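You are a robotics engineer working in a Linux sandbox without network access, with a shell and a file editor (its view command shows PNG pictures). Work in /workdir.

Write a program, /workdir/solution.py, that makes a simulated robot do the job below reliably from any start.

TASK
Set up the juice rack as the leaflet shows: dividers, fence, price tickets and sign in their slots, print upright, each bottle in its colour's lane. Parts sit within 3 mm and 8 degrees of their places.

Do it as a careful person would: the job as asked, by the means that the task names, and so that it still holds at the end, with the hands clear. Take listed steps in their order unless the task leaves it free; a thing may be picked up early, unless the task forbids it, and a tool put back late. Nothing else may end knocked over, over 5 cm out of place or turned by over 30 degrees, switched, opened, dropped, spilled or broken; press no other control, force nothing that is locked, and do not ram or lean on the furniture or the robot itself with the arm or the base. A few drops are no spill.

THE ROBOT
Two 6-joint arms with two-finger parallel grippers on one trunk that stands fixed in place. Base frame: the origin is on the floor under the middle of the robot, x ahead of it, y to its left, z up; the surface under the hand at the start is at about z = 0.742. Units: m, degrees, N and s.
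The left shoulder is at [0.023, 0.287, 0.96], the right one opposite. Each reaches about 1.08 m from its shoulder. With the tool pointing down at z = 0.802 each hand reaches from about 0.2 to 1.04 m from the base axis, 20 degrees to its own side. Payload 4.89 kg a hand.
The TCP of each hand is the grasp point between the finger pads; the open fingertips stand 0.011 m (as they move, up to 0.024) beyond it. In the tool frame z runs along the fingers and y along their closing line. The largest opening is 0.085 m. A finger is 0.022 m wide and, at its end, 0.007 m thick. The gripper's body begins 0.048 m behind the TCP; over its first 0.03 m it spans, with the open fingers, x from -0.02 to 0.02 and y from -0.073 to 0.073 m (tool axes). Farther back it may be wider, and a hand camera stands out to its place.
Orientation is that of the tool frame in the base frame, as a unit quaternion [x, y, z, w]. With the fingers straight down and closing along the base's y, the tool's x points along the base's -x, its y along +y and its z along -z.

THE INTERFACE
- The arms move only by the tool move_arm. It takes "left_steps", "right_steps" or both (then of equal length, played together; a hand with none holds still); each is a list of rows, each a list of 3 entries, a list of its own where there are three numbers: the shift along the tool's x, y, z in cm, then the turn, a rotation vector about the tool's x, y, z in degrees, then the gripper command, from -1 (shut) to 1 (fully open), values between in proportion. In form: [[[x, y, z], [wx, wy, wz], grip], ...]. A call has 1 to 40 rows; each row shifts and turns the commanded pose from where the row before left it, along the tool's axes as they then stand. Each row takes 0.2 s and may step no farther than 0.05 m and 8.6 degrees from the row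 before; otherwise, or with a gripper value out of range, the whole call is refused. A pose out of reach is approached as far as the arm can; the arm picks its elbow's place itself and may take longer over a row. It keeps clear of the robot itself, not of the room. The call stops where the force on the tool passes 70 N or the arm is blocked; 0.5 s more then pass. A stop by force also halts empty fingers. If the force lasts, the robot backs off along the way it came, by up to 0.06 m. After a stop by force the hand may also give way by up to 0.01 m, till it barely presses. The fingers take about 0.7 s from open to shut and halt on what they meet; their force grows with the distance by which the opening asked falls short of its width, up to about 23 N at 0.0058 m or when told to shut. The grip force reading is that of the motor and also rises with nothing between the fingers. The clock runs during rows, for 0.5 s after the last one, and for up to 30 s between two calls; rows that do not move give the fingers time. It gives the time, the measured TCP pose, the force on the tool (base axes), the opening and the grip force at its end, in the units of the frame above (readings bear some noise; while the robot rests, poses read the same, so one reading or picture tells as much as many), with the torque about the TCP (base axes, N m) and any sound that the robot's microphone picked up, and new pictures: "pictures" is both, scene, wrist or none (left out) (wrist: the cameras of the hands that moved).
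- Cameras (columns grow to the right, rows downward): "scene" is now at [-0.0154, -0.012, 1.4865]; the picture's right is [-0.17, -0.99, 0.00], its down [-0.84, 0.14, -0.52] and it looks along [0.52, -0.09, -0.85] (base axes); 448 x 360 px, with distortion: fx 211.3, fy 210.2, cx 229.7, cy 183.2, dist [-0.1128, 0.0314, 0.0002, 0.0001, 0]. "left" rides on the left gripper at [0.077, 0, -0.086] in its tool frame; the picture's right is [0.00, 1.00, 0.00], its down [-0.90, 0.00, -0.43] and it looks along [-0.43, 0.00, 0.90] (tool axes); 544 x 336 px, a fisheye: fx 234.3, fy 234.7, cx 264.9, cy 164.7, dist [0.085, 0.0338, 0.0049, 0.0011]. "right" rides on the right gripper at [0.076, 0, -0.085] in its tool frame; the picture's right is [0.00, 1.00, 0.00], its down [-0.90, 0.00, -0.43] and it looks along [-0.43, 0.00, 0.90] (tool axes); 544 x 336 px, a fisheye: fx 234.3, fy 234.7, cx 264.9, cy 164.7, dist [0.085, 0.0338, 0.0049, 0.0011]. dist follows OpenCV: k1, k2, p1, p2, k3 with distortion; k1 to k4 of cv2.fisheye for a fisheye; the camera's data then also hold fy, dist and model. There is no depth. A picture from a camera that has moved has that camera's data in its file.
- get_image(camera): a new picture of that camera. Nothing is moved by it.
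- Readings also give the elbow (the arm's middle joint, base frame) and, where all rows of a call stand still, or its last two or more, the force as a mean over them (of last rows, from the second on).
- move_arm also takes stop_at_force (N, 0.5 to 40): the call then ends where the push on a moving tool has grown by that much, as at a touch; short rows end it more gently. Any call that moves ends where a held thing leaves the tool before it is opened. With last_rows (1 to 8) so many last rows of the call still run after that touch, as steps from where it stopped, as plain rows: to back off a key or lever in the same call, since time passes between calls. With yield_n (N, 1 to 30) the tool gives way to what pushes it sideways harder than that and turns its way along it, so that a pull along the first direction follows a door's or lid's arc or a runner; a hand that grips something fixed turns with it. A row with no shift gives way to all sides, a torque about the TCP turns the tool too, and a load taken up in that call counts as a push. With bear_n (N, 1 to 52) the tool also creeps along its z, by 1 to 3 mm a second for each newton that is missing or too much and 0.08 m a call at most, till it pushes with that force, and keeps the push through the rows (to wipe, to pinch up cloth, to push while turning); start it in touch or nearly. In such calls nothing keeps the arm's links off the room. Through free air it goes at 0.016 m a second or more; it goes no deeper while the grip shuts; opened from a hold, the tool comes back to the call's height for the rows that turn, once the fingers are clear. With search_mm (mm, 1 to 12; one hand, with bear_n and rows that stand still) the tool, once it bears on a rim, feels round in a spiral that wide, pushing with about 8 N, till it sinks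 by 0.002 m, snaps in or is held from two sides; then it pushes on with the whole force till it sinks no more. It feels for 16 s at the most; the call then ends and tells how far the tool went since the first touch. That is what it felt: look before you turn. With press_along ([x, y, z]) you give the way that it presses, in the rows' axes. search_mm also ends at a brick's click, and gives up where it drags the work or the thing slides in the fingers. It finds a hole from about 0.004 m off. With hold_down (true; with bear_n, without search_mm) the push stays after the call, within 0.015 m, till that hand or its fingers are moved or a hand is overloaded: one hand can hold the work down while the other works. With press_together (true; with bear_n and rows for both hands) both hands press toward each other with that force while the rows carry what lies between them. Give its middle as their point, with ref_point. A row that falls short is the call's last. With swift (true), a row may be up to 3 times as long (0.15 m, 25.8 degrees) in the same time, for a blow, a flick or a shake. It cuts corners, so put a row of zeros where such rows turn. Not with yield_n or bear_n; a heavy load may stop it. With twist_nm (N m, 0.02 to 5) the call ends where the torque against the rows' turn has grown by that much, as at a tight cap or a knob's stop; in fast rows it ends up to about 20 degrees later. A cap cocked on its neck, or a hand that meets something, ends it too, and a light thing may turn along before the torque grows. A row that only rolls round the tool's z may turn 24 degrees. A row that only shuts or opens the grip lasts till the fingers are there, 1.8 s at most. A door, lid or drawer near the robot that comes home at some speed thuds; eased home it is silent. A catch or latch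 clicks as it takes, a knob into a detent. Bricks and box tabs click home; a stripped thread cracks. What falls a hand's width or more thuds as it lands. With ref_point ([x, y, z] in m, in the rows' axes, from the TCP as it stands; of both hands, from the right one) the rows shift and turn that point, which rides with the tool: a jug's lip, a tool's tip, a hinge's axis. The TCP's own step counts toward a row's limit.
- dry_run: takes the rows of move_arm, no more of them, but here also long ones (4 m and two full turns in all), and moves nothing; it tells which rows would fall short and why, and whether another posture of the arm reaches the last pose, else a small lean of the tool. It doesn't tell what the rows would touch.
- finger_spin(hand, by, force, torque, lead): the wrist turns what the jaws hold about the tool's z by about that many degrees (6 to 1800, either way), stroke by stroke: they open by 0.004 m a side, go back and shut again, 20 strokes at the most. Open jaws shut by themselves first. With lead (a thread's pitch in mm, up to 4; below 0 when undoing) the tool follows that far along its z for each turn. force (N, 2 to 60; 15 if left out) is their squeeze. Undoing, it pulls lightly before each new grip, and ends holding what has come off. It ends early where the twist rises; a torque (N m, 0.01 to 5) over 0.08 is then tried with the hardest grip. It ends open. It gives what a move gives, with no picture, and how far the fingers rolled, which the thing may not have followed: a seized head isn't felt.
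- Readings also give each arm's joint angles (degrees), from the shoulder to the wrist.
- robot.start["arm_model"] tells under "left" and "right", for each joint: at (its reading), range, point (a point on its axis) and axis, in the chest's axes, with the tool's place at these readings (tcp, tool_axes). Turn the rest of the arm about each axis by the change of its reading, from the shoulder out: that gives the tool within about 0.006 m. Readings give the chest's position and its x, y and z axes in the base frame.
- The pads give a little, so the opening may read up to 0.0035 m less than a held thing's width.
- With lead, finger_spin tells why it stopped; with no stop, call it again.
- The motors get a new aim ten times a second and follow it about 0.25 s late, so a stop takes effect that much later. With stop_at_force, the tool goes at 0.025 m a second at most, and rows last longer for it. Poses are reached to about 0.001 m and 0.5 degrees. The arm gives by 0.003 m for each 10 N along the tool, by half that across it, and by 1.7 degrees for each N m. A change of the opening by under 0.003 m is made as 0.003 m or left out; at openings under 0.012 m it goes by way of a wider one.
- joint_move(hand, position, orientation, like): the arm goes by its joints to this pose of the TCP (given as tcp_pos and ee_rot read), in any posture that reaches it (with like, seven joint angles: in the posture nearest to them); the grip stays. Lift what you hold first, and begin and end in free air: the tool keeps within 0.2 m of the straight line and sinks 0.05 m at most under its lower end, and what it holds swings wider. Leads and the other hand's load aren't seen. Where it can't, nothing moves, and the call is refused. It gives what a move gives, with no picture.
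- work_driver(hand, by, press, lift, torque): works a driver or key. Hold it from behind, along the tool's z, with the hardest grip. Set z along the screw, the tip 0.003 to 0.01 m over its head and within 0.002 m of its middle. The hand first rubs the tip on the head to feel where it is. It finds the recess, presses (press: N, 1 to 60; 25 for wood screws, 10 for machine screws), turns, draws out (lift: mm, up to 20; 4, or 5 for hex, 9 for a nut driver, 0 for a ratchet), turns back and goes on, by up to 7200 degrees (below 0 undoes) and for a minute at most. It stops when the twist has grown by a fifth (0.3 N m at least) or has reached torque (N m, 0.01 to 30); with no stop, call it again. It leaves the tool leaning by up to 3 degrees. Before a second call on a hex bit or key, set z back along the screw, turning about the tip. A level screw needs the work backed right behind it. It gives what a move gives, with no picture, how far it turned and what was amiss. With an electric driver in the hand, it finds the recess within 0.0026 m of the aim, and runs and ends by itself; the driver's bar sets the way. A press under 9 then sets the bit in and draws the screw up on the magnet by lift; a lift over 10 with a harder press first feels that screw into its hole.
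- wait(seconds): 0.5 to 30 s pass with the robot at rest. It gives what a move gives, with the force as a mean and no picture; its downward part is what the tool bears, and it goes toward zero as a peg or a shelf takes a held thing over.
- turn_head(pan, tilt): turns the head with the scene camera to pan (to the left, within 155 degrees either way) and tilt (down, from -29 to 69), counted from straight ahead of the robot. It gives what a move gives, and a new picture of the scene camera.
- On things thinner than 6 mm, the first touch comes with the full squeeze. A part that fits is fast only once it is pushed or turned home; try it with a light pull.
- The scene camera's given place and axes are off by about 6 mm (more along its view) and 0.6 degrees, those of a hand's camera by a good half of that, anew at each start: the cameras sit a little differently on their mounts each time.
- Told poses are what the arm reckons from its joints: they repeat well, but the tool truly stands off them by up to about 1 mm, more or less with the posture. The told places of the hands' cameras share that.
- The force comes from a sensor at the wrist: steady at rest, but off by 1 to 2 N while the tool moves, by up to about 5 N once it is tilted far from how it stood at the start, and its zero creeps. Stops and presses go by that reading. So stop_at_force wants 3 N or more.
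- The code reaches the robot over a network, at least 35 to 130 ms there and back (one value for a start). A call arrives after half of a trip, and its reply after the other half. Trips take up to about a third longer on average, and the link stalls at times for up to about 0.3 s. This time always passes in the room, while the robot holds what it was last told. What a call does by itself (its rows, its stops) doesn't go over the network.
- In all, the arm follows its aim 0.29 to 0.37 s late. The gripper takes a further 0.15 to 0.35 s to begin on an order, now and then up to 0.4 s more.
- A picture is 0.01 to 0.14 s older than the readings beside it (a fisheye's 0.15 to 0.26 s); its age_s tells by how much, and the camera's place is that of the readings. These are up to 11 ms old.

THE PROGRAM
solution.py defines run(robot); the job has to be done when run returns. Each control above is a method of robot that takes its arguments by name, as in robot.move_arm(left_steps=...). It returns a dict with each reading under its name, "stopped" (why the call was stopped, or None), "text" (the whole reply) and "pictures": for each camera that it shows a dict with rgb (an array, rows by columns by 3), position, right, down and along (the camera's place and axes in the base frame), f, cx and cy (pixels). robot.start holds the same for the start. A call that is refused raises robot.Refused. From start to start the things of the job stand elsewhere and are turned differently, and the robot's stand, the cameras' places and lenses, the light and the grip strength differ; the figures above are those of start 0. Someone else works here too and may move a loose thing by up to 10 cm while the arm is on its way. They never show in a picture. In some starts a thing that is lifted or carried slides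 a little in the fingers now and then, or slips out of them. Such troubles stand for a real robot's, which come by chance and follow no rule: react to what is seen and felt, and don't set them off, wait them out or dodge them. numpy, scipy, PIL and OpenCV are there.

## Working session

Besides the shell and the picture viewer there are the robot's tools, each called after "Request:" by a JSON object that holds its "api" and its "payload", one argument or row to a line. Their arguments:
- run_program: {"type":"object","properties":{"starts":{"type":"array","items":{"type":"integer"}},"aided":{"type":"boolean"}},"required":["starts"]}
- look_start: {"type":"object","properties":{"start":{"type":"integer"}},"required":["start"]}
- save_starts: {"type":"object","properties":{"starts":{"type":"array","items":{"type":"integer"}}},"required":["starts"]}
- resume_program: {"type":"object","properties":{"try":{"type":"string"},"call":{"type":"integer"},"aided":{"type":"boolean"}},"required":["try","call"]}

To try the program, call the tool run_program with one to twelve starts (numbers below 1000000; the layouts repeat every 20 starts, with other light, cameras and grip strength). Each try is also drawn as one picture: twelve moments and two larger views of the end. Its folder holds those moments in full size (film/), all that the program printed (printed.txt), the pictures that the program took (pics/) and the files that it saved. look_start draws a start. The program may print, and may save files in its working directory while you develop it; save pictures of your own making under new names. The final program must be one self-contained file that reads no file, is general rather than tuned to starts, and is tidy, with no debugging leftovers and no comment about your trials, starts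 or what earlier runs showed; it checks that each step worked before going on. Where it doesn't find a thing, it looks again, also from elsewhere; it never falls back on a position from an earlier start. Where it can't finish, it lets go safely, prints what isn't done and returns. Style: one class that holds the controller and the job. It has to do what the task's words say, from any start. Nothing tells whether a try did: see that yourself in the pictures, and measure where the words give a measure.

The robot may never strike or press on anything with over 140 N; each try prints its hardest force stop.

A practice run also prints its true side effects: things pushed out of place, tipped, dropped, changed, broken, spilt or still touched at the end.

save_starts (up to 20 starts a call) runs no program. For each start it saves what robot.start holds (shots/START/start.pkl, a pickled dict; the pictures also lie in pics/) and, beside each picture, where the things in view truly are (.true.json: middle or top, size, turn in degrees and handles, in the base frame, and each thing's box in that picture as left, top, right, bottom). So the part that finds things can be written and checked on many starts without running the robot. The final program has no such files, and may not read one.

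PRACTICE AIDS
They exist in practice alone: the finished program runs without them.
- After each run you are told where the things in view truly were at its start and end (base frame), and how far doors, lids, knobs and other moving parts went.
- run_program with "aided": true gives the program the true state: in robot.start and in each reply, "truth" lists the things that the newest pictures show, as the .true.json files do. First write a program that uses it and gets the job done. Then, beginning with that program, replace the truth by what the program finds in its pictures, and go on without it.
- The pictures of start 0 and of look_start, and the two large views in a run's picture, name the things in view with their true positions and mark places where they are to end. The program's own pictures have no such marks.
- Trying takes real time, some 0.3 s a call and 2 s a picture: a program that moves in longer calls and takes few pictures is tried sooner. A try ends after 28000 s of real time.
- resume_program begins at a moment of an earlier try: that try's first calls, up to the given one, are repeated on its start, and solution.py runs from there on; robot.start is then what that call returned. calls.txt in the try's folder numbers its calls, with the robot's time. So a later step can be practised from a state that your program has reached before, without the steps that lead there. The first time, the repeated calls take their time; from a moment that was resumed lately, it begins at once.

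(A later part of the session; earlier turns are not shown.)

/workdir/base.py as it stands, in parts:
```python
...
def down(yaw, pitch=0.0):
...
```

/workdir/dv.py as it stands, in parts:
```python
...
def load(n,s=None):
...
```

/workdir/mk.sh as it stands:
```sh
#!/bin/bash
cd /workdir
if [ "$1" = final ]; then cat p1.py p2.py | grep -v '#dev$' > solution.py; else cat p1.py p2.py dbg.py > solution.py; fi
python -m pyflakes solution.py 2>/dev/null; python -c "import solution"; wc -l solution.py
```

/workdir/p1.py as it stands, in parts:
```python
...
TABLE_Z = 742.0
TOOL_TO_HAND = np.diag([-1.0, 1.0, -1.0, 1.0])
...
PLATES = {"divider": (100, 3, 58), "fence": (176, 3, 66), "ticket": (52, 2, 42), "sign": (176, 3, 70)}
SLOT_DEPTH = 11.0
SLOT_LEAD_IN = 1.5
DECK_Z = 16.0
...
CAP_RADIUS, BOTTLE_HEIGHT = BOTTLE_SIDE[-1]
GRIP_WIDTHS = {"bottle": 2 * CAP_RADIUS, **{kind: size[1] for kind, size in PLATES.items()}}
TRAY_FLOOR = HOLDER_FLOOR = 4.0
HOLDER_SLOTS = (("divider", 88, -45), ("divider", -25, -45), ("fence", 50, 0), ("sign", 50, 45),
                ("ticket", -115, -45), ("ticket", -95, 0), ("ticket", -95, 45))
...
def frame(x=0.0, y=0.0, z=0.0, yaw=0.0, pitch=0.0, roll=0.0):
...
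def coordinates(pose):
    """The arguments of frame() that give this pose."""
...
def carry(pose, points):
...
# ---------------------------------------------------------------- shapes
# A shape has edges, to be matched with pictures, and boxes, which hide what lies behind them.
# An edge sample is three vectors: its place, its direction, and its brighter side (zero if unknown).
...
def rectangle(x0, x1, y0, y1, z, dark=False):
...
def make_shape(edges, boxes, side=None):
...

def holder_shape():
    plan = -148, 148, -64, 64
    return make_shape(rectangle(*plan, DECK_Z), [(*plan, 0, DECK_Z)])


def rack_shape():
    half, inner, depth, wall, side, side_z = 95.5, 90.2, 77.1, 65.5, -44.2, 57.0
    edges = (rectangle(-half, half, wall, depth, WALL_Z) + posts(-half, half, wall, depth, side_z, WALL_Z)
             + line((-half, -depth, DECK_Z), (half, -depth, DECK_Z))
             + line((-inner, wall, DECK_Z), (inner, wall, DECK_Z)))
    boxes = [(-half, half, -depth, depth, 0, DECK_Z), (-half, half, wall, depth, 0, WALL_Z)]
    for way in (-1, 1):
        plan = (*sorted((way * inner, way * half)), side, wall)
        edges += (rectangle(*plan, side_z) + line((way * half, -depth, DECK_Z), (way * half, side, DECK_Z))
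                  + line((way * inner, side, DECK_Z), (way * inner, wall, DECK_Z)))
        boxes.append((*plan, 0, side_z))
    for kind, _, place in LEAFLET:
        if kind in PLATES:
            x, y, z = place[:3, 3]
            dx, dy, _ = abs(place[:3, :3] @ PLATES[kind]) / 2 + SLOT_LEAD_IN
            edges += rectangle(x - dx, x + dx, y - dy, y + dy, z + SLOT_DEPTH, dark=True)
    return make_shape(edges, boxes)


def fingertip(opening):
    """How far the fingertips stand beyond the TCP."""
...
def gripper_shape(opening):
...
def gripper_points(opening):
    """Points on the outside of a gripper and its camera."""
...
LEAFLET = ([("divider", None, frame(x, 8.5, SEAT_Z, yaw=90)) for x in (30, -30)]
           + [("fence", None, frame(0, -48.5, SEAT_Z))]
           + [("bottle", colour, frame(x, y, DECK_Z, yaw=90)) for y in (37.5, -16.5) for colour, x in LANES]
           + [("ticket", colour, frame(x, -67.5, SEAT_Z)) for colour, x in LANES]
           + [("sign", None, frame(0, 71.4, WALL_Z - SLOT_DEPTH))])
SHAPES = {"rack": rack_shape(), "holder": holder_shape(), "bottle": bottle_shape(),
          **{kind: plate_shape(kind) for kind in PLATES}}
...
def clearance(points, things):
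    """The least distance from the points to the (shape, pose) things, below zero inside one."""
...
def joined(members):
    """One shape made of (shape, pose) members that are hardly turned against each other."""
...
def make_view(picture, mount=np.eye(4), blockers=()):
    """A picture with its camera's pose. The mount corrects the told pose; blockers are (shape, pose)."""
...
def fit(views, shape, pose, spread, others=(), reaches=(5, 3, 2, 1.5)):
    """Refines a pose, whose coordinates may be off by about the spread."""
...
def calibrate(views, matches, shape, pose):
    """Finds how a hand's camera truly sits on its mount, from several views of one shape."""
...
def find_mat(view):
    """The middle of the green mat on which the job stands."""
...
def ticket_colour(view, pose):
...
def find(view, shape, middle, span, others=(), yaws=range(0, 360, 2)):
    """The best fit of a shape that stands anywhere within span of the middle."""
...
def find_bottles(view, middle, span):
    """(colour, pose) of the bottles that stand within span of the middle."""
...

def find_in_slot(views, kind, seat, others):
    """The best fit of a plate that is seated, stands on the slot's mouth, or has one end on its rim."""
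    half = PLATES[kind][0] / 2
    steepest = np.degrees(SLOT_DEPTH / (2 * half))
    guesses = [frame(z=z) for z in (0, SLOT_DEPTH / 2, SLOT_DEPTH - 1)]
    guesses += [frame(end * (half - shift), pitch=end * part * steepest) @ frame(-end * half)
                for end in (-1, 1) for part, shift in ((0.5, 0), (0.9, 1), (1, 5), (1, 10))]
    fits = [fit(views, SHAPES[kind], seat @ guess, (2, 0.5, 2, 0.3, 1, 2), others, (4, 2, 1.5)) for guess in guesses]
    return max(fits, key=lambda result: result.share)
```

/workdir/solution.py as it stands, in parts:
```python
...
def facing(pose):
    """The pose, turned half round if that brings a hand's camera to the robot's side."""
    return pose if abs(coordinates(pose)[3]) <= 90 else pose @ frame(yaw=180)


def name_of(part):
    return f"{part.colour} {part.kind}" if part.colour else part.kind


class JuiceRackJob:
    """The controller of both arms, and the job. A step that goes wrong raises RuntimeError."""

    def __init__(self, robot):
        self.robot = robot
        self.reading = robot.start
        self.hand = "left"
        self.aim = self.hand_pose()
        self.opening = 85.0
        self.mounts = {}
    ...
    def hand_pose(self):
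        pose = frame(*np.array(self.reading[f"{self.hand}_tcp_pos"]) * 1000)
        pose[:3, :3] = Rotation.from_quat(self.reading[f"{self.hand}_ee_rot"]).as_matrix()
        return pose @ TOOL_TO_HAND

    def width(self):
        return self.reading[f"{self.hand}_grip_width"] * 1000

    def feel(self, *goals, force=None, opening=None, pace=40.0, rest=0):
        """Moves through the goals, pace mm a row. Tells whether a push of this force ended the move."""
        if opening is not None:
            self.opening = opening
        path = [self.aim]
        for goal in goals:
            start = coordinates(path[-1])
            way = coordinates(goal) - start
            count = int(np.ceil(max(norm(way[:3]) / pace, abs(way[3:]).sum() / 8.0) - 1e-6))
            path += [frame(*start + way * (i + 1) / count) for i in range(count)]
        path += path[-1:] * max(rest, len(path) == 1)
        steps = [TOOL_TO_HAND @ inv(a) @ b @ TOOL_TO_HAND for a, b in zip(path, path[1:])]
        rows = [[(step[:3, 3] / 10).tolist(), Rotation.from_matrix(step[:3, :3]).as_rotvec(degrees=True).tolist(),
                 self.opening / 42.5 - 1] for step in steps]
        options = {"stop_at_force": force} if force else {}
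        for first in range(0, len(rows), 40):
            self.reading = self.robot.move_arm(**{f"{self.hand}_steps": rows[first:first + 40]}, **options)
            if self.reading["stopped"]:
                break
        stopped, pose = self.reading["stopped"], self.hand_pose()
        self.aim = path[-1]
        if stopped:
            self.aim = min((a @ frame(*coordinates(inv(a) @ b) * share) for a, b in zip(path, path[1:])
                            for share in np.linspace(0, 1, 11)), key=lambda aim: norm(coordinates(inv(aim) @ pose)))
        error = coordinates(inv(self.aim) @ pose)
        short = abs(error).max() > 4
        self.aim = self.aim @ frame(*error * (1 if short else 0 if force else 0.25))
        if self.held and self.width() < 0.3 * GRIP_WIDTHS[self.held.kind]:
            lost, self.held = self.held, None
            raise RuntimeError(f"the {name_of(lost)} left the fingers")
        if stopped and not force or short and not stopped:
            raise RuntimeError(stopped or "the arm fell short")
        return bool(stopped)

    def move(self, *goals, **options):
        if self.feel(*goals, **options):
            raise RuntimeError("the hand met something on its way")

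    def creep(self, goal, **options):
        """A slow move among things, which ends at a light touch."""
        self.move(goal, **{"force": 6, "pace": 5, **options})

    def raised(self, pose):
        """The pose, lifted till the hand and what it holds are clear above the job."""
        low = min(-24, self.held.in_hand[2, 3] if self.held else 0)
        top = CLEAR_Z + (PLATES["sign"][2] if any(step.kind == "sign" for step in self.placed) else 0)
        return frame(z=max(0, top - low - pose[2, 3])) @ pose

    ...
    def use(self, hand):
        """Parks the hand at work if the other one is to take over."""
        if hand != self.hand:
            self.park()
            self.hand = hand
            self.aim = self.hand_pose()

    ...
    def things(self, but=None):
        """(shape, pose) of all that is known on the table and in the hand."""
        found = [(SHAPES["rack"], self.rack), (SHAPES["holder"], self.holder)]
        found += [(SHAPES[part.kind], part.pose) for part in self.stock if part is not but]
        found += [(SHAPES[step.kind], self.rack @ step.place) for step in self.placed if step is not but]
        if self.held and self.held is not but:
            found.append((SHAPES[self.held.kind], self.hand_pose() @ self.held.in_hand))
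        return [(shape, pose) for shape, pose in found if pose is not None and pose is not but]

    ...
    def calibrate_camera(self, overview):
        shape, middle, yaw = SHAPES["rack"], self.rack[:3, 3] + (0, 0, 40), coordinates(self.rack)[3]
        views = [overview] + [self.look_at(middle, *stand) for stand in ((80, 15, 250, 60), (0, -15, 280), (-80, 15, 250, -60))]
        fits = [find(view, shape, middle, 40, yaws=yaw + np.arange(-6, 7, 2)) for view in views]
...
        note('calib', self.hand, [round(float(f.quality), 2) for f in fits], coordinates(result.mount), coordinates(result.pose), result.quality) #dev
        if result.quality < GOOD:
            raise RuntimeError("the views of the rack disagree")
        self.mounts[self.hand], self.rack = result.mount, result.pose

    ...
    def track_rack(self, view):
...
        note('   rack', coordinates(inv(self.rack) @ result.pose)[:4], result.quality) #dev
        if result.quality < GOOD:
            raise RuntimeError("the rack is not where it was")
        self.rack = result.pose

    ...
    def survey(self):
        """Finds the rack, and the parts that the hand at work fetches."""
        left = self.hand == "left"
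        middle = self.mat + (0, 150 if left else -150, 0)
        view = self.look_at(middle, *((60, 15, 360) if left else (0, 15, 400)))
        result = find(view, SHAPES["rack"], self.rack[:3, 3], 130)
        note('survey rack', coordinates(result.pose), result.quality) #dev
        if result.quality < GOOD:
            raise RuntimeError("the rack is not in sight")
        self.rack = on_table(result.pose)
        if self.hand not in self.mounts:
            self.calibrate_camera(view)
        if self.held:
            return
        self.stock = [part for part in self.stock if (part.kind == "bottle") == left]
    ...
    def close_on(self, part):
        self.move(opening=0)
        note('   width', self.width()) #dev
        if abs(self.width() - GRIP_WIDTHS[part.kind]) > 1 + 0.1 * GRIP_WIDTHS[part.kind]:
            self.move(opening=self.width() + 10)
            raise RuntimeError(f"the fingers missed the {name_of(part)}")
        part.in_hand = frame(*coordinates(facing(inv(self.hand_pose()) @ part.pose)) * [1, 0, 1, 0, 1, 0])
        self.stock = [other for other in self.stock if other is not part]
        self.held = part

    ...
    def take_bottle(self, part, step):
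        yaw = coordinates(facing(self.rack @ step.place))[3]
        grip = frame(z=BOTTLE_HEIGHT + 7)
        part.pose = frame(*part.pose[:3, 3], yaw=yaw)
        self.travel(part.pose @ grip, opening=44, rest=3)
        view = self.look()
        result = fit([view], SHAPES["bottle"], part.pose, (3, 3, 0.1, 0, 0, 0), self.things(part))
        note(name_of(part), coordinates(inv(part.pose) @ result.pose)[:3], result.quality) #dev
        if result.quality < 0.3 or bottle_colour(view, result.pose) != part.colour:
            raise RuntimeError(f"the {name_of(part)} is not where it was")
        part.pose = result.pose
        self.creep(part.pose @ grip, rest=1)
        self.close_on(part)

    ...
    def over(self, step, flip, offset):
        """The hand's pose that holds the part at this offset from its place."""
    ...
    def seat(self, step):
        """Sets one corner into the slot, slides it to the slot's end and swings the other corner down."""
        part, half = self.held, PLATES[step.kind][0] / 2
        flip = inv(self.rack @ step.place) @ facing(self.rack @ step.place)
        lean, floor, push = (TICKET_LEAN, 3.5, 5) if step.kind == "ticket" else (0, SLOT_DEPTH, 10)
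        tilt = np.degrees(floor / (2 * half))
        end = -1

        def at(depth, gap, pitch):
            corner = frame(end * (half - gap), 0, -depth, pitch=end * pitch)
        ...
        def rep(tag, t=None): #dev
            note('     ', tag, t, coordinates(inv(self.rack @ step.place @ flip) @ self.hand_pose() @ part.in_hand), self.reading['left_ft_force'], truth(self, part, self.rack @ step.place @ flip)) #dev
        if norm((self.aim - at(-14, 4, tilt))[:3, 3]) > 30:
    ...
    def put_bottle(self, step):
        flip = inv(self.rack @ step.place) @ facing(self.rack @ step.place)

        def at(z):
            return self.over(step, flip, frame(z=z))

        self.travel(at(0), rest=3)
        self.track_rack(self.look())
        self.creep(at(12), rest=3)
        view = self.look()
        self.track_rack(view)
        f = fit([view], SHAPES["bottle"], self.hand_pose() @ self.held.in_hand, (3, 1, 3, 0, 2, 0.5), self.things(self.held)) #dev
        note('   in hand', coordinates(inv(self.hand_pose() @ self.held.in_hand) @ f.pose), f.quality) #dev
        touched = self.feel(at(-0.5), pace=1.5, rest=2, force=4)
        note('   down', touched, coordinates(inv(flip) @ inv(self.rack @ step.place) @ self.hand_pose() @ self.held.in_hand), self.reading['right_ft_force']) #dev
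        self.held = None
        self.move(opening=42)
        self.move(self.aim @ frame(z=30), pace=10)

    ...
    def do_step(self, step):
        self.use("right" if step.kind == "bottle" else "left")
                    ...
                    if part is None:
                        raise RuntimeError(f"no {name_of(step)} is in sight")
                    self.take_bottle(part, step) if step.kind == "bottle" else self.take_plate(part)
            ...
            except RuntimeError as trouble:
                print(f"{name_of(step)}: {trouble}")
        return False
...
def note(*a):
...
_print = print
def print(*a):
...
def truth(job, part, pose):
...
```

```bash
cd /workdir; python - <<'E'
s=open('p1.py').read()
s=s.replace('''def holder_shape():
    plan = -148, 148, -64, 64
    return make_shape(rectangle(*plan, DECK_Z), [(*plan, 0, DECK_Z)])
''','''def slot_mouth(kind, seat, z):
    x, y, _ = seat[:3, 3]
    dx, dy, _ = abs(seat[:3, :3] @ PLATES[kind]) / 2 + SLOT_LEAD_IN
    return rectangle(x - dx, x + dx, y - dy, y + dy, z, dark=True)


def holder_shape():
    plan = -148, 148, -64, 64
    edges = sum((slot_mouth(kind, frame(x, y), DECK_Z) for kind, x, y in HOLDER_SLOTS), rectangle(*plan, DECK_Z))
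    return make_shape(edges, [(*plan, 0, DECK_Z)])
''')
s=s.replace('''            x, y, z = place[:3, 3]
            dx, dy, _ = abs(place[:3, :3] @ PLATES[kind]) / 2 + SLOT_LEAD_IN
            edges += rectangle(x - dx, x + dx, y - dy, y + dy, z + SLOT_DEPTH, dark=True)
''','''            edges += slot_mouth(kind, place, place[2, 3] + SLOT_DEPTH)
''')
a=s.index('def find_in_slot')
s=s[:a]+'''def leaning(angle):
    """A plate's lean within the play of its slot."""
    return frame(z=SLOT_DEPTH / 2, roll=angle) @ frame(z=-SLOT_DEPTH / 2)


def find_in_slot(views, kind, seat, others):
    """The best fit of a plate that is seated, stands on the slot's mouth, or has one end on its rim."""
    def best(guesses):
        return max((fit(views, SHAPES[kind], seat @ leaning(lean) @ guess, (2, 0.5, 2, 0.3, 1, 2), others, (4, 2, 1.5))
                    for guess in guesses for lean in (0, -4, 4)), key=lambda result: result.share)

    seated = best([frame()])
    if seated.share > 0.8:
        return seated
    half = PLATES[kind][0] / 2
    steepest = np.degrees(SLOT_DEPTH / (2 * half))
    askew = best([frame(z=SLOT_DEPTH / 2), frame(z=SLOT_DEPTH - 1)]
                 + [frame(end * (half - shift), pitch=end * share * steepest) @ frame(-end * half)
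                    for end in (-1, 1) for share, shift in ((0.5, 0), (0.9, 1), (1, 7))])
    return askew if askew.share > seated.share + 0.05 else seated
'''
open('p1.py','w').write(s)
E
cat > p2.py <<'E'


# ---------------------------------------------------------------- the job

GOOD = 0.35
ATTEMPTS = 5
TICKET_LEAN = 15.0
TABLE_TOP = make_shape([], [(-2000, 2000, -2000, 2000, -50, 28)]), frame(z=TABLE_Z)


def on_table(pose, z=TABLE_Z):
    x, y, _, yaw, _, _ = coordinates(pose)
    return frame(x, y, z, yaw)


def facing(pose):
    """The pose, turned half round if that brings a hand's camera to the robot's side."""
    return pose if abs(coordinates(pose)[3]) <= 90 else pose @ frame(yaw=180)


def lifted(hand, rise):
    """The hand's pose, moved upward in the plane between its fingers."""
    up = np.array([0, 0, 1]) - hand[2, 1] * hand[:3, 1]
    return frame(*up * rise / up[2]) @ hand


def name_of(part):
    return f"{part.colour} {part.kind}" if part.colour else part.kind


class JuiceRackJob:
    """The controller of both arms, and the job. A step that goes wrong raises RuntimeError."""

    def __init__(self, robot):
        self.robot = robot
        self.reading = robot.start
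        self.hand = "right"
        self.aim = self.hand_pose()
        self.opening = 85.0
        self.mounts = {}
        self.mat = self.rack = self.holder = self.held = None
        self.clear_z = TABLE_Z + 150
        self.stock, self.placed = [], []

    # ------------------------------------------------------------ controller

    def hand_pose(self):
        pose = frame(*np.array(self.reading[f"{self.hand}_tcp_pos"]) * 1000)
        pose[:3, :3] = Rotation.from_quat(self.reading[f"{self.hand}_ee_rot"]).as_matrix()
        return pose @ TOOL_TO_HAND

    def width(self):
        return self.reading[f"{self.hand}_grip_width"] * 1000

    def feel(self, *goals, force=None, opening=None, pace=40.0, rest=0):
        """Moves through the goals, pace mm a row. Tells whether a push of this force ended the move."""
        if opening is not None:
            self.opening = opening
        path = [self.aim]
        for goal in goals:
            start = coordinates(path[-1])
            way = coordinates(goal) - start
            count = int(np.ceil(max(norm(way[:3]) / pace, abs(way[3:]).sum() / 8.0) - 1e-6))
            path += [frame(*start + way * (i + 1) / count) for i in range(count)]
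        path += path[-1:] * max(rest, len(path) == 1)
        steps = [TOOL_TO_HAND @ inv(a) @ b @ TOOL_TO_HAND for a, b in zip(path, path[1:])]
        rows = [[(step[:3, 3] / 10).tolist(), Rotation.from_matrix(step[:3, :3]).as_rotvec(degrees=True).tolist(),
                 self.opening / 42.5 - 1] for step in steps]
        options = {"stop_at_force": force} if force else {}
        for first in range(0, len(rows), 40):
            self.reading = self.robot.move_arm(**{f"{self.hand}_steps": rows[first:first + 40]}, **options)
            if self.reading["stopped"]:
                break
        stopped, pose = self.reading["stopped"], self.hand_pose()
        self.aim = path[-1]
        if stopped:
            self.aim = min((a @ frame(*coordinates(inv(a) @ b) * share) for a, b in zip(path, path[1:])
                            for share in np.linspace(0, 1, 11)), key=lambda aim: norm(coordinates(inv(aim) @ pose)))
        error = coordinates(inv(self.aim) @ pose)
        short = abs(error).max() > 4
        self.aim = self.aim @ frame(*error * (1 if short else 0 if force else 0.25))
        if self.held and self.width() < 0.3 * GRIP_WIDTHS[self.held.kind]:
            lost, self.held = self.held, None
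            raise RuntimeError(f"the {name_of(lost)} left the fingers")
        if stopped and not force or short and not stopped:
            raise RuntimeError(stopped or "the arm fell short")
        return bool(stopped)

    def move(self, *goals, **options):
        if self.feel(*goals, **options):
            raise RuntimeError("the hand met something on its way")

    def creep(self, goal, **options):
        """A slow move among things, which ends at a light touch."""
        self.move(goal, **{"force": 6, "pace": 5, **options})

    def raised(self, pose):
        """The pose, lifted till the hand and what it holds are clear above the job."""
        lowest = carry(pose, gripper_points(0))[:, 2].min()
        if self.held:
            lowest = min(lowest, carry(pose @ self.held.in_hand, SHAPES[self.held.kind].edges[:, 0])[:, 2].min())
        return lifted(pose, max(0, self.clear_z - lowest))

    def travel(self, goal, **options):
        """Takes the hand up and over the goal, clear above the job."""
        start, end = self.raised(self.aim), self.raised(goal)
        if (start - self.aim)[2, 3] > 1 and "opening" in options:
            self.move(start, pace=20)
        self.move(start, end, pace=25 if self.held else 40, **options)

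    def park(self):
        self.travel(frame(*self.mat + (20, 380 if self.hand == "left" else -450, 290)), opening=85)

    def use(self, hand):
        """Parks the hand at work if the other one is to take over."""
        if hand != self.hand:
            self.park()
            self.hand = hand
            self.aim = self.hand_pose()

    # ------------------------------------------------------------ looking

    def look(self):
        picture = self.robot.get_image(camera=self.hand)["pictures"][self.hand]
        return make_view(picture, self.mounts.get(self.hand, np.eye(4)), [(gripper_shape(self.width()), self.hand_pose())])

    def look_from(self, pose):
        """Looks from clear above the pose, keeping off the leaflets behind the mat."""
        pose = frame(x=min(0, self.mat[0] + 250 - pose[0, 3])) @ pose
        self.travel(pose, rest=3, **({} if self.held else {"opening": 85}))
        return self.look()

    def look_at(self, target, yaw, pitch, distance, aside=0.0):
        return self.look_from(frame(*target, yaw=yaw, pitch=pitch) @ frame(77 - 0.3 * distance, aside, 0.95 * distance - 86))

    def things(self, but=None):
        """(shape, pose) of all that is known on the table and in the hand."""
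        found = [(SHAPES["rack"], self.rack), (SHAPES["holder"], self.holder)]
        found += [(SHAPES[part.kind], part.pose) for part in self.stock if part is not but]
        found += [(SHAPES[step.kind], self.rack @ step.place) for step in self.placed if step is not but]
        if self.held and self.held is not but:
            found.append((SHAPES[self.held.kind], self.hand_pose() @ self.held.in_hand))
        return [(shape, pose) for shape, pose in found if pose is not None and pose is not but]

    def find_job(self):
        scene = make_view(self.robot.start["pictures"]["scene"])
        self.mat = find_mat(scene)
        self.rack = on_table(find(scene, SHAPES["rack"], self.mat, 250).pose)

    def calibrate_camera(self, overview):
        shape, middle, yaw = SHAPES["rack"], self.rack[:3, 3] + (0, 0, 40), coordinates(self.rack)[3]
        views = [overview] + [self.look_at(middle, *stand) for stand in ((80, 15, 250, 60), (0, -15, 280), (-80, 15, 250, -60))]
        fits = [find(view, shape, middle, 40, yaws=yaw + np.arange(-6, 7, 2)) for view in views]
        result = calibrate(views, [f.matches[0] for f in fits], shape, self.rack)
        note('calib', self.hand, [round(float(f.quality), 2) for f in fits], coordinates(result.mount), coordinates(result.pose), result.quality) #dev
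        if result.quality < GOOD:
            raise RuntimeError("the views of the rack disagree")
        self.mounts[self.hand], self.rack = result.mount, result.pose

    def track_rack(self, view):
        result = fit([view], SHAPES["rack"], self.rack, (3, 3, 0.1, 1, 0, 0), self.things(self.rack), (3, 2, 1.5))
        note('   rack', coordinates(inv(self.rack) @ result.pose)[:4], result.quality, result.share) #dev
        if result.quality < 0.25:
            raise RuntimeError("the rack is not where it was")
        self.rack = on_table(result.pose)

    def survey(self):
        """Finds the rack, and the parts that the hand at work fetches."""
        left = self.hand == "left"
        middle = self.mat + (0, 150 if left else -150, 0)
        view = self.look_at(middle, *((60, 15, 360) if left else (0, 15, 400)))
        result = find(view, SHAPES["rack"], self.rack[:3, 3], 130)
        note('survey rack', coordinates(result.pose), result.quality) #dev
        if result.quality > GOOD:
            self.rack = on_table(result.pose)
        if self.hand not in self.mounts:
            self.calibrate_camera(view)
        if self.held:
            return
        self.stock = [part for part in self.stock if (part.kind == "bottle") == left]
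        self.stock += self.survey_plates(view, middle) if left else self.survey_bottles(view, middle)

    def survey_bottles(self, view, middle):
        bottles = []
        for colour, pose in find_bottles(view, middle, 250):
            note(colour, pose[:3, 3]) #dev
            if clearance(pose[None, :3, 3], [(SHAPES["rack"], self.rack)]) > 15:
                bottles.append(SimpleNamespace(kind="bottle", colour=colour, pose=on_table(pose, TABLE_Z + TRAY_FLOOR)))
        return bottles

    def survey_plates(self, overview, middle):
        slots = [(SHAPES[kind], frame(x, y, HOLDER_FLOOR)) for kind, x, y in HOLDER_SLOTS
                 if all(step.kind != kind for step in self.placed)]
        shape, rack = joined([(SHAPES["holder"], frame()), *slots]), [(SHAPES["rack"], self.rack)]
        pose = on_table(find(overview, shape, middle, 200, rack).pose)
        views = [self.look_from(facing(pose) @ frame(x, y, 200, pitch=15)) for x, y in ((-20, -10), (20, 130))]
        result = fit(views, shape, pose, (3, 3, 0.1, 1, 0, 0), rack)
        note('holder', coordinates(result.pose), result.quality) #dev
        if result.quality < GOOD:
            raise RuntimeError("the parts holder is not in sight")
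        self.holder, plates = result.pose, []
        for kind, x, y in HOLDER_SLOTS:
            others = self.things() + [(shape, self.holder @ slot) for shape, slot in slots if norm(slot[:2, 3] - (x, y))]
            result = find_in_slot(views, kind, self.holder @ frame(x, y, HOLDER_FLOOR), others)
            colour = ticket_colour(views[0], result.pose) or ticket_colour(views[1], result.pose) if kind == "ticket" else None
            note('  ', kind, colour, coordinates(inv(self.holder @ frame(x, y, HOLDER_FLOOR)) @ result.pose), result.share) #dev
            if result.share > 0.45:
                plates.append(SimpleNamespace(kind=kind, colour=colour, pose=result.pose))
        return plates

    # ------------------------------------------------------------ taking

    def plate_grip(self, part, step):
        """The most upright and central grip that leaves the hand room, here and in the rack."""
        length, _, height = PLATES[part.kind]
        depth, lean = (14, TICKET_LEAN) if part.kind == "ticket" else (22, 0)
        place = facing(self.rack @ step.place @ frame(z=SLOT_DEPTH * bool(lean), roll=lean))
        points, things = gripper_points(12), self.things(part) + [TABLE_TOP]
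        options = sorted((12 * abs(x) + 0.06 * abs(pitch) + 0.3 * abs(roll), x, pitch, roll)
                         for x in (0, -0.2, 0.2) for pitch in range(-40, 41, 10) for roll in (0, -4, 4))
        best = -np.inf, None
        for cost, x, pitch, roll in options:
            if 6 - cost < best[0]:
                break
            grip = frame(x * length, 0, height - depth / 2, pitch=pitch) @ frame(z=fingertip(0) - depth / 2)
            hand = part.pose @ leaning(roll - coordinates(part.pose)[5]) @ grip
            swept = np.vstack([carry(lifted(pose, rise), points) for pose in (hand, place @ grip) for rise in (0, 15, 35)])
            best = max(best, (min(6, clearance(swept, things)) - cost, inv(part.pose) @ hand), key=lambda pair: pair[0])
        note(name_of(part), 'grip', best[0], coordinates(best[1])) #dev
        return best[1]

    def take(self, part, step):
        shape = SHAPES[part.kind]
        if part.kind == "bottle":
            part.pose = frame(*part.pose[:3, 3], yaw=coordinates(facing(self.rack @ step.place))[3])
            grip, spread, opening = frame(z=BOTTLE_HEIGHT + 5), (3, 3, 0.1, 0, 0, 0), 44
        else:
            part.pose = facing(part.pose)
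            grip, spread, opening = self.plate_grip(part, step), (1, 1, 0.1, 0.5, 0, 0.3), 12
        self.travel(part.pose @ grip, opening=opening, rest=3)
        view = self.look()
        result = fit([view], shape, part.pose, spread, self.things(part), (3, 2, 1.5))
        note(name_of(part), 'seen', coordinates(inv(part.pose) @ result.pose), result.share) #dev
        if result.share < 0.35:
            raise RuntimeError(f"the {name_of(part)} is not where it was")
        part.pose = result.pose
        self.creep(part.pose @ grip, rest=1)
        self.move(opening=0)
        note('   width', self.width()) #dev
        if not 0.7 < self.width() / GRIP_WIDTHS[part.kind] < 2.5:
            self.move(opening=opening)
            raise RuntimeError(f"the fingers missed the {name_of(part)}")
        part.in_hand = frame(*coordinates(inv(self.hand_pose()) @ part.pose) * [1, 0, 1, 0, 1, 0])
        self.stock = [other for other in self.stock if other is not part]
        self.held = part
        self.creep(lifted(self.aim, 16), force=15)

    # ------------------------------------------------------------ putting

    def put_plate(self, step):
        """Sets one corner into the slot, slides it to the slot's end and swings the other corner down."""
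        part, half = self.held, PLATES[step.kind][0] / 2
        flip = inv(self.rack @ step.place) @ facing(self.rack @ step.place)
        lean, floor, push = (TICKET_LEAN, 3.5, 5) if step.kind == "ticket" else (0, SLOT_DEPTH, 8)
        mouth = step.place @ frame(0, -0.04 * lean, SLOT_DEPTH, roll=lean) @ flip
        tilt = np.degrees(floor / (2 * half))
        end = -1 if mouth[1, 0] > 0.5 else 1

        def at(depth, gap, pitch):
            corner = frame(end * (half - gap), 0, -depth, pitch=end * pitch)
            return self.rack @ mouth @ corner @ frame(-end * half) @ inv(part.in_hand)

        def ahead():
            """How far the hand is beyond at(floor, 0, tilt), along the slot and up."""
            x, _, z = (self.hand_pose() - at(floor, 0, tilt))[:3, 3] @ (self.rack @ mouth)[:3, :3]
            return -end * x, z

        def rep(tag, t=None): #dev
            note('     ', tag, t, np.array(ahead()), self.reading['left_ft_force'], truth(self, part, self.rack @ step.place @ flip)) #dev
        self.travel(at(0, 4, tilt), rest=3)
        self.track_rack(self.look())
        self.creep(at(-16, 4, tilt), rest=3)
        self.track_rack(self.look())
        rep('above') #dev
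        self.feel(at(floor + 4, 4, tilt), pace=1.8, force=push)
        rep('floor') #dev
        sag = ahead()[1]
        depth = floor - sag
        touched = self.feel(at(depth - 0.3, 3.5, tilt), at(depth - 0.3, -8, tilt), pace=0.8, force=3.5)
        rep('end', touched) #dev
        if not touched:
            raise RuntimeError("the slot's end was not felt")
        gap = ahead()[0] - floor * np.radians(tilt)
        touched = self.feel(at(depth - 0.3 * floor, gap - 0.6, 0), at(depth + 4, gap - 0.2, 0), pace=1.2, force=push)
        rep('down', touched) #dev
        self.held = None
        if not lean:
            self.move(opening=14, rest=1)
            return
        self.move(opening=7)
        tip = carry(inv(self.rack @ step.place) @ self.aim, (0, 0, -fingertip(7)))
        self.move(frame(*self.rack[:3, 1] * (2.0 - tip[1])) @ self.aim, pace=1.5, rest=3)

    def put_bottle(self, step):
        part = self.held
        flip = inv(self.rack @ step.place) @ facing(self.rack @ step.place)

        def at(z):
            return self.rack @ step.place @ frame(z=z) @ flip @ inv(part.in_hand)

        self.travel(at(0), rest=3)
        self.track_rack(self.look())
        self.creep(at(14), rest=3)
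        view = self.look()
        self.track_rack(view)
        f = fit([view], SHAPES["bottle"], self.hand_pose() @ part.in_hand, (3, 1, 3, 0, 2, 0.5), self.things(part)) #dev
        note('   in hand', coordinates(inv(self.hand_pose() @ part.in_hand) @ f.pose), f.share, truth(self, part, self.hand_pose() @ part.in_hand)) #dev
        touched = self.feel(at(-3), pace=1.8, force=3.5)
        note('   down', touched, coordinates(inv(at(0)) @ self.hand_pose()), self.reading['right_ft_force']) #dev
        self.held = None
        self.move(opening=42)
        self.move(lifted(self.aim, 30), pace=10, rest=3)

    def check(self, step):
        """Looks at the step's place from two sides. Gives the part that is there, if any."""
        place = self.rack @ step.place
        views = [self.look()]
        if step.kind == "bottle":
            result = fit(views, SHAPES["bottle"], place, (3, 3, 0.1, 0, 0, 0), self.things())
        else:
            aside = 140 if step.kind == "divider" and step.place[0, 3] > 0 else -140
            views.append(self.look_from(facing(place @ frame(0, aside)) @ frame(40)))
            result = find_in_slot(views, step.kind, place, self.things())
        middle = frame(z=SHAPES[step.kind].edges[:, 0, 2].max() / 2)
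        error = coordinates(inv(place @ middle) @ result.pose @ middle)
        note('   check', error, result.share, truth(self, step, place)) #dev
        if result.share < 0.45:
            raise RuntimeError(f"the {name_of(step)} is not seen in its place")
        if norm(error[:3]) > 2.5 or abs(error[3:]).max() > 6.5:
            raise RuntimeError(f"the {name_of(step)} sits {norm(error[:3]):.1f} mm off its place")

    # ------------------------------------------------------------ the steps

    def do_step(self, step):
        self.use("right" if step.kind == "bottle" else "left")
        for attempt in range(3):
            try:
                if attempt or self.hand not in self.mounts:
                    self.survey()
                if not self.held:
                    part = next((p for p in self.stock if (p.kind, p.colour) == (step.kind, step.colour)), None)
                    if part is None:
                        raise RuntimeError(f"no {name_of(step)} is in sight")
                    self.take(part, step)
                self.put_bottle(step) if step.kind == "bottle" else self.put_plate(step)
                if step.kind == "sign":
                    self.clear_z += 60
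                try:
                    self.check(step)
                except RuntimeError as trouble:
                    print(f"{name_of(step)}: {trouble}")
                self.placed.append(step)
                return True
            except RuntimeError as trouble:
                print(f"{name_of(step)}: {trouble}")
        return False

    def run(self):
        self.find_job()
        for kind, colour, place in LEAFLET:
            if not self.do_step(SimpleNamespace(kind=kind, colour=colour, place=place)) and self.held:
                return
        self.park()


def run(robot):
    JuiceRackJob(robot).run()
E
./mk.sh
cat > t7.py <<'E'
import solution as S, pickle, time
from solution import *
S.note=lambda *a: out.append(a)
R=pickle.load(open('tmp/layouts.pkl','rb'))
for s,(m,rack,hold) in R.items():
    j=JuiceRackJob.__new__(JuiceRackJob);j.rack=rack;j.holder=hold;j.held=None;j.placed=[];out=[];t=time.time()
    j.stock=[SimpleNamespace(kind=k,colour=c,pose=hold@frame(x,y,4)) for (k,x,y),c in zip(HOLDER_SLOTS,[None]*4+['pink','green','yellow'])]
    for k,c,p in LEAFLET:
        st=SimpleNamespace(kind=k,colour=c,place=p)
        if k!='bottle':
            part=next(q for q in j.stock if (q.kind,q.colour)==(k,c));j.plate_grip(part,st);j.stock=[q for q in j.stock if q is not part]
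        j.placed.append(st)
    S._print(s,round(time.time()-t,1),[(o[0],round(float(o[2]),1),o[3].round().tolist()) for o in out if o[2]<5.9])
E
python t7.py
```

```text
891 solution.py
0 0.2 [('divider', 5.4, [-2.0, 0.0, 60.0, 0.0, -10.0, 0.0]), ('green ticket', 3.7, [0.0, 0.0, 52.0, 0.0, 0.0, 0.0]), ('yellow ticket', 3.7, [0.0, 0.0, 52.0, 0.0, 0.0, 0.0]), ('pink ticket', 3.7, [0.0, 0.0, 52.0, 0.0, 0.0, 0.0])]
1 0.2 [('green ticket', 3.7, [0.0, 0.0, 52.0, 0.0, 0.0, 0.0]), ('yellow ticket', 3.7, [0.0, 0.0, 52.0, 0.0, 0.0, 0.0]), ('pink ticket', 3.5, [0.0, 0.0, 52.0, 0.0, 0.0, 0.0])]
2 0.2 [('green ticket', 3.7, [0.0, 0.0, 52.0, 0.0, 0.0, 0.0]), ('yellow ticket', 3.7, [0.0, 0.0, 52.0, 0.0, 0.0, 0.0]), ('pink ticket', 3.7, [0.0, 0.0, 52.0, 0.0, 0.0, 0.0])]
3 0.2 [('divider', 4.2, [7.0, 0.0, 58.0, 0.0, 30.0, -0.0]), ('green ticket', 3.7, [0.0, 0.0, 52.0, 0.0, 0.0, 0.0]), ('yellow ticket', 3.7, [0.0, 0.0, 52.0, 0.0, 0.0, 0.0]), ('pink ticket', 3.7, [0.0, 0.0, 52.0, 0.0, 0.0, 0.0])]
4 0.1 [('green ticket', 3.7, [-0.0, 0.0, 52.0, -0.0, 0.0, 0.0]), ('yellow ticket', 3.7, [-0.0, 0.0, 52.0, -0.0, 0.0, 0.0]), ('pink ticket', 3.7, [0.0, 0.0, 52.0, -0.0, 0.0, 0.0])]
5 0.3 [('green ticket', 3.7, [0.0, 0.0, 52.0, -0.0, 0.0, 0.0]), ('yellow ticket', 3.7, [0.0, 0.0, 52.0, -0.0, 0.0, 0.0]), ('pink ticket', -0.2, [-0.0, 3.0, 52.0, 0.0, 0.0, -4.0])]
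6 0.1 [('green ticket', 3.7, [0.0, 0.0, 52.0, -0.0, 0.0, 0.0]), ('yellow ticket', 3.7, [0.0, 0.0, 52.0, -0.0, 0.0, 0.0]), ('pink ticket', 3.7, [0.0, 0.0, 52.0, -0.0, 0.0, 0.0])]
7 0.1 [('green ticket', 3.7, [0.0, 0.0, 52.0, -0.0, 0.0, 0.0]), ('yellow ticket', 3.7, [0.0, 0.0, 52.0, -0.0, 0.0, 0.0]), ('pink ticket', 3.7, [-0.0, 0.0, 52.0, -0.0, 0.0, 0.0])]
8 0.1 [('green ticket', 3.7, [0.0, 0.0, 52.0, -0.0, 0.0, 0.0]), ('yellow ticket', 3.7, [0.0, -0.0, 52.0, -0.0, 0.0, 0.0]), ('pink ticket', 3.7, [-0.0, 0.0, 52.0, -0.0, 0.0, 0.0])]
9 0.1 [('divider', 4.3, [-5.0, 0.0, 59.0, 0.0, -20.0, 0.0]), ('green ticket', 3.7, [0.0, 0.0, 52.0, 0.0, 0.0, 0.0]), ('yellow ticket', 3.7, [0.0, 0.0, 52.0, 0.0, 0.0, 0.0]), ('pink ticket', 3.7, [0.0, 0.0, 52.0, 0.0, 0.0, 0.0])]
10 0.1 [('green ticket', 3.7, [0.0, 0.0, 52.0, 0.0, 0.0, 0.0]), ('yellow ticket', 3.7, [0.0, 0.0, 52.0, 0.0, 0.0, 0.0]), ('pink ticket', 3.7, [0.0, 0.0, 52.0, 0.0, 0.0, 0.0])]
11 0.1 [('green ticket', 3.7, [0.0, 0.0, 52.0, 0.0, 0.0, 0.0]), ('yellow ticket', 3.7, [0.0, 0.0, 52.0, 0.0, 0.0, 0.0]), ('pink ticket', 3.7, [0.0, 0.0, 52.0, 0.0, 0.0, 0.0])]
12 0.2 [('divider', 3.6, [-5.0, 4.0, 59.0, 1.0, -20.0, -4.0]), ('green ticket', 3.7, [-0.0, 0.0, 52.0, -0.0, 0.0, 0.0]), ('yellow ticket', 3.7, [-0.0, 0.0, 52.0, -0.0, 0.0, 0.0]), ('pink ticket', 3.7, [-0.0, 0.0, 52.0, -0.0, 0.0, 0.0])]
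13 0.1 [('green ticket', 3.7, [0.0, 0.0, 52.0, 0.0, 0.0, 0.0]), ('yellow ticket', 3.7, [0.0, 0.0, 52.0, 0.0, 0.0, 0.0]), ('pink ticket', 3.7, [-0.0, 0.0, 52.0, 0.0, 0.0, 0.0])]
14 0.1 [('divider', 5.4, [-2.0, 0.0, 60.0, 0.0, -10.0, -0.0]), ('green ticket', 3.7, [0.0, 0.0, 52.0, 0.0, 0.0, 0.0]), ('yellow ticket', 3.7, [0.0, 0.0, 52.0, 0.0, 0.0, 0.0]), ('pink ticket', 3.7, [0.0, -0.0, 52.0, 0.0, 0.0, 0.0])]
15 0.3 [('green ticket', 3.7, [0.0, 0.0, 52.0, 0.0, 0.0, 0.0]), ('yellow ticket', 3.7, [0.0, 0.0, 52.0, 0.0, 0.0, 0.0]), ('pink ticket', -3.1, [-9.0, 0.0, 50.0, 0.0, -30.0, 0.0])]
16 0.1 [('divider', 4.2, [7.0, 0.0, 58.0, 0.0, 30.0, 0.0]), ('green ticket', 3.7, [0.0, 0.0, 52.0, 0.0, 0.0, 0.0]), ('yellow ticket', 3.7, [0.0, 0.0, 52.0, 0.0, 0.0, 0.0]), ('pink ticket', 3.7, [0.0, 0.0, 52.0, 0.0, 0.0, 0.0])]
17 0.1 [('green ticket', 3.7, [0.0, 0.0, 52.0, 0.0, 0.0, 0.0]), ('yellow ticket', 3.7, [0.0, 0.0, 52.0, 0.0, 0.0, 0.0]), ('pink ticket', 3.7, [0.0, 0.0, 52.0, 0.0, 0.0, 0.0])]
18 0.1 [('green ticket', 3.7, [0.0, 0.0, 52.0, -0.0, 0.0, 0.0]), ('yellow ticket', 3.7, [0.0, 0.0, 52.0, -0.0, 0.0, 0.0]), ('pink ticket', 3.7, [-0.0, 0.0, 52.0, -0.0, 0.0, 0.0])]
19 0.1 [('green ticket', 3.7, [0.0, 0.0, 52.0, 0.0, 0.0, 0.0]), ('yellow ticket', 3.7, [0.0, 0.0, 52.0, 0.0, 0.0, 0.0]), ('pink ticket', 3.7, [0.0, 0.0, 52.0, 0.0, 0.0, 0.0])]
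```

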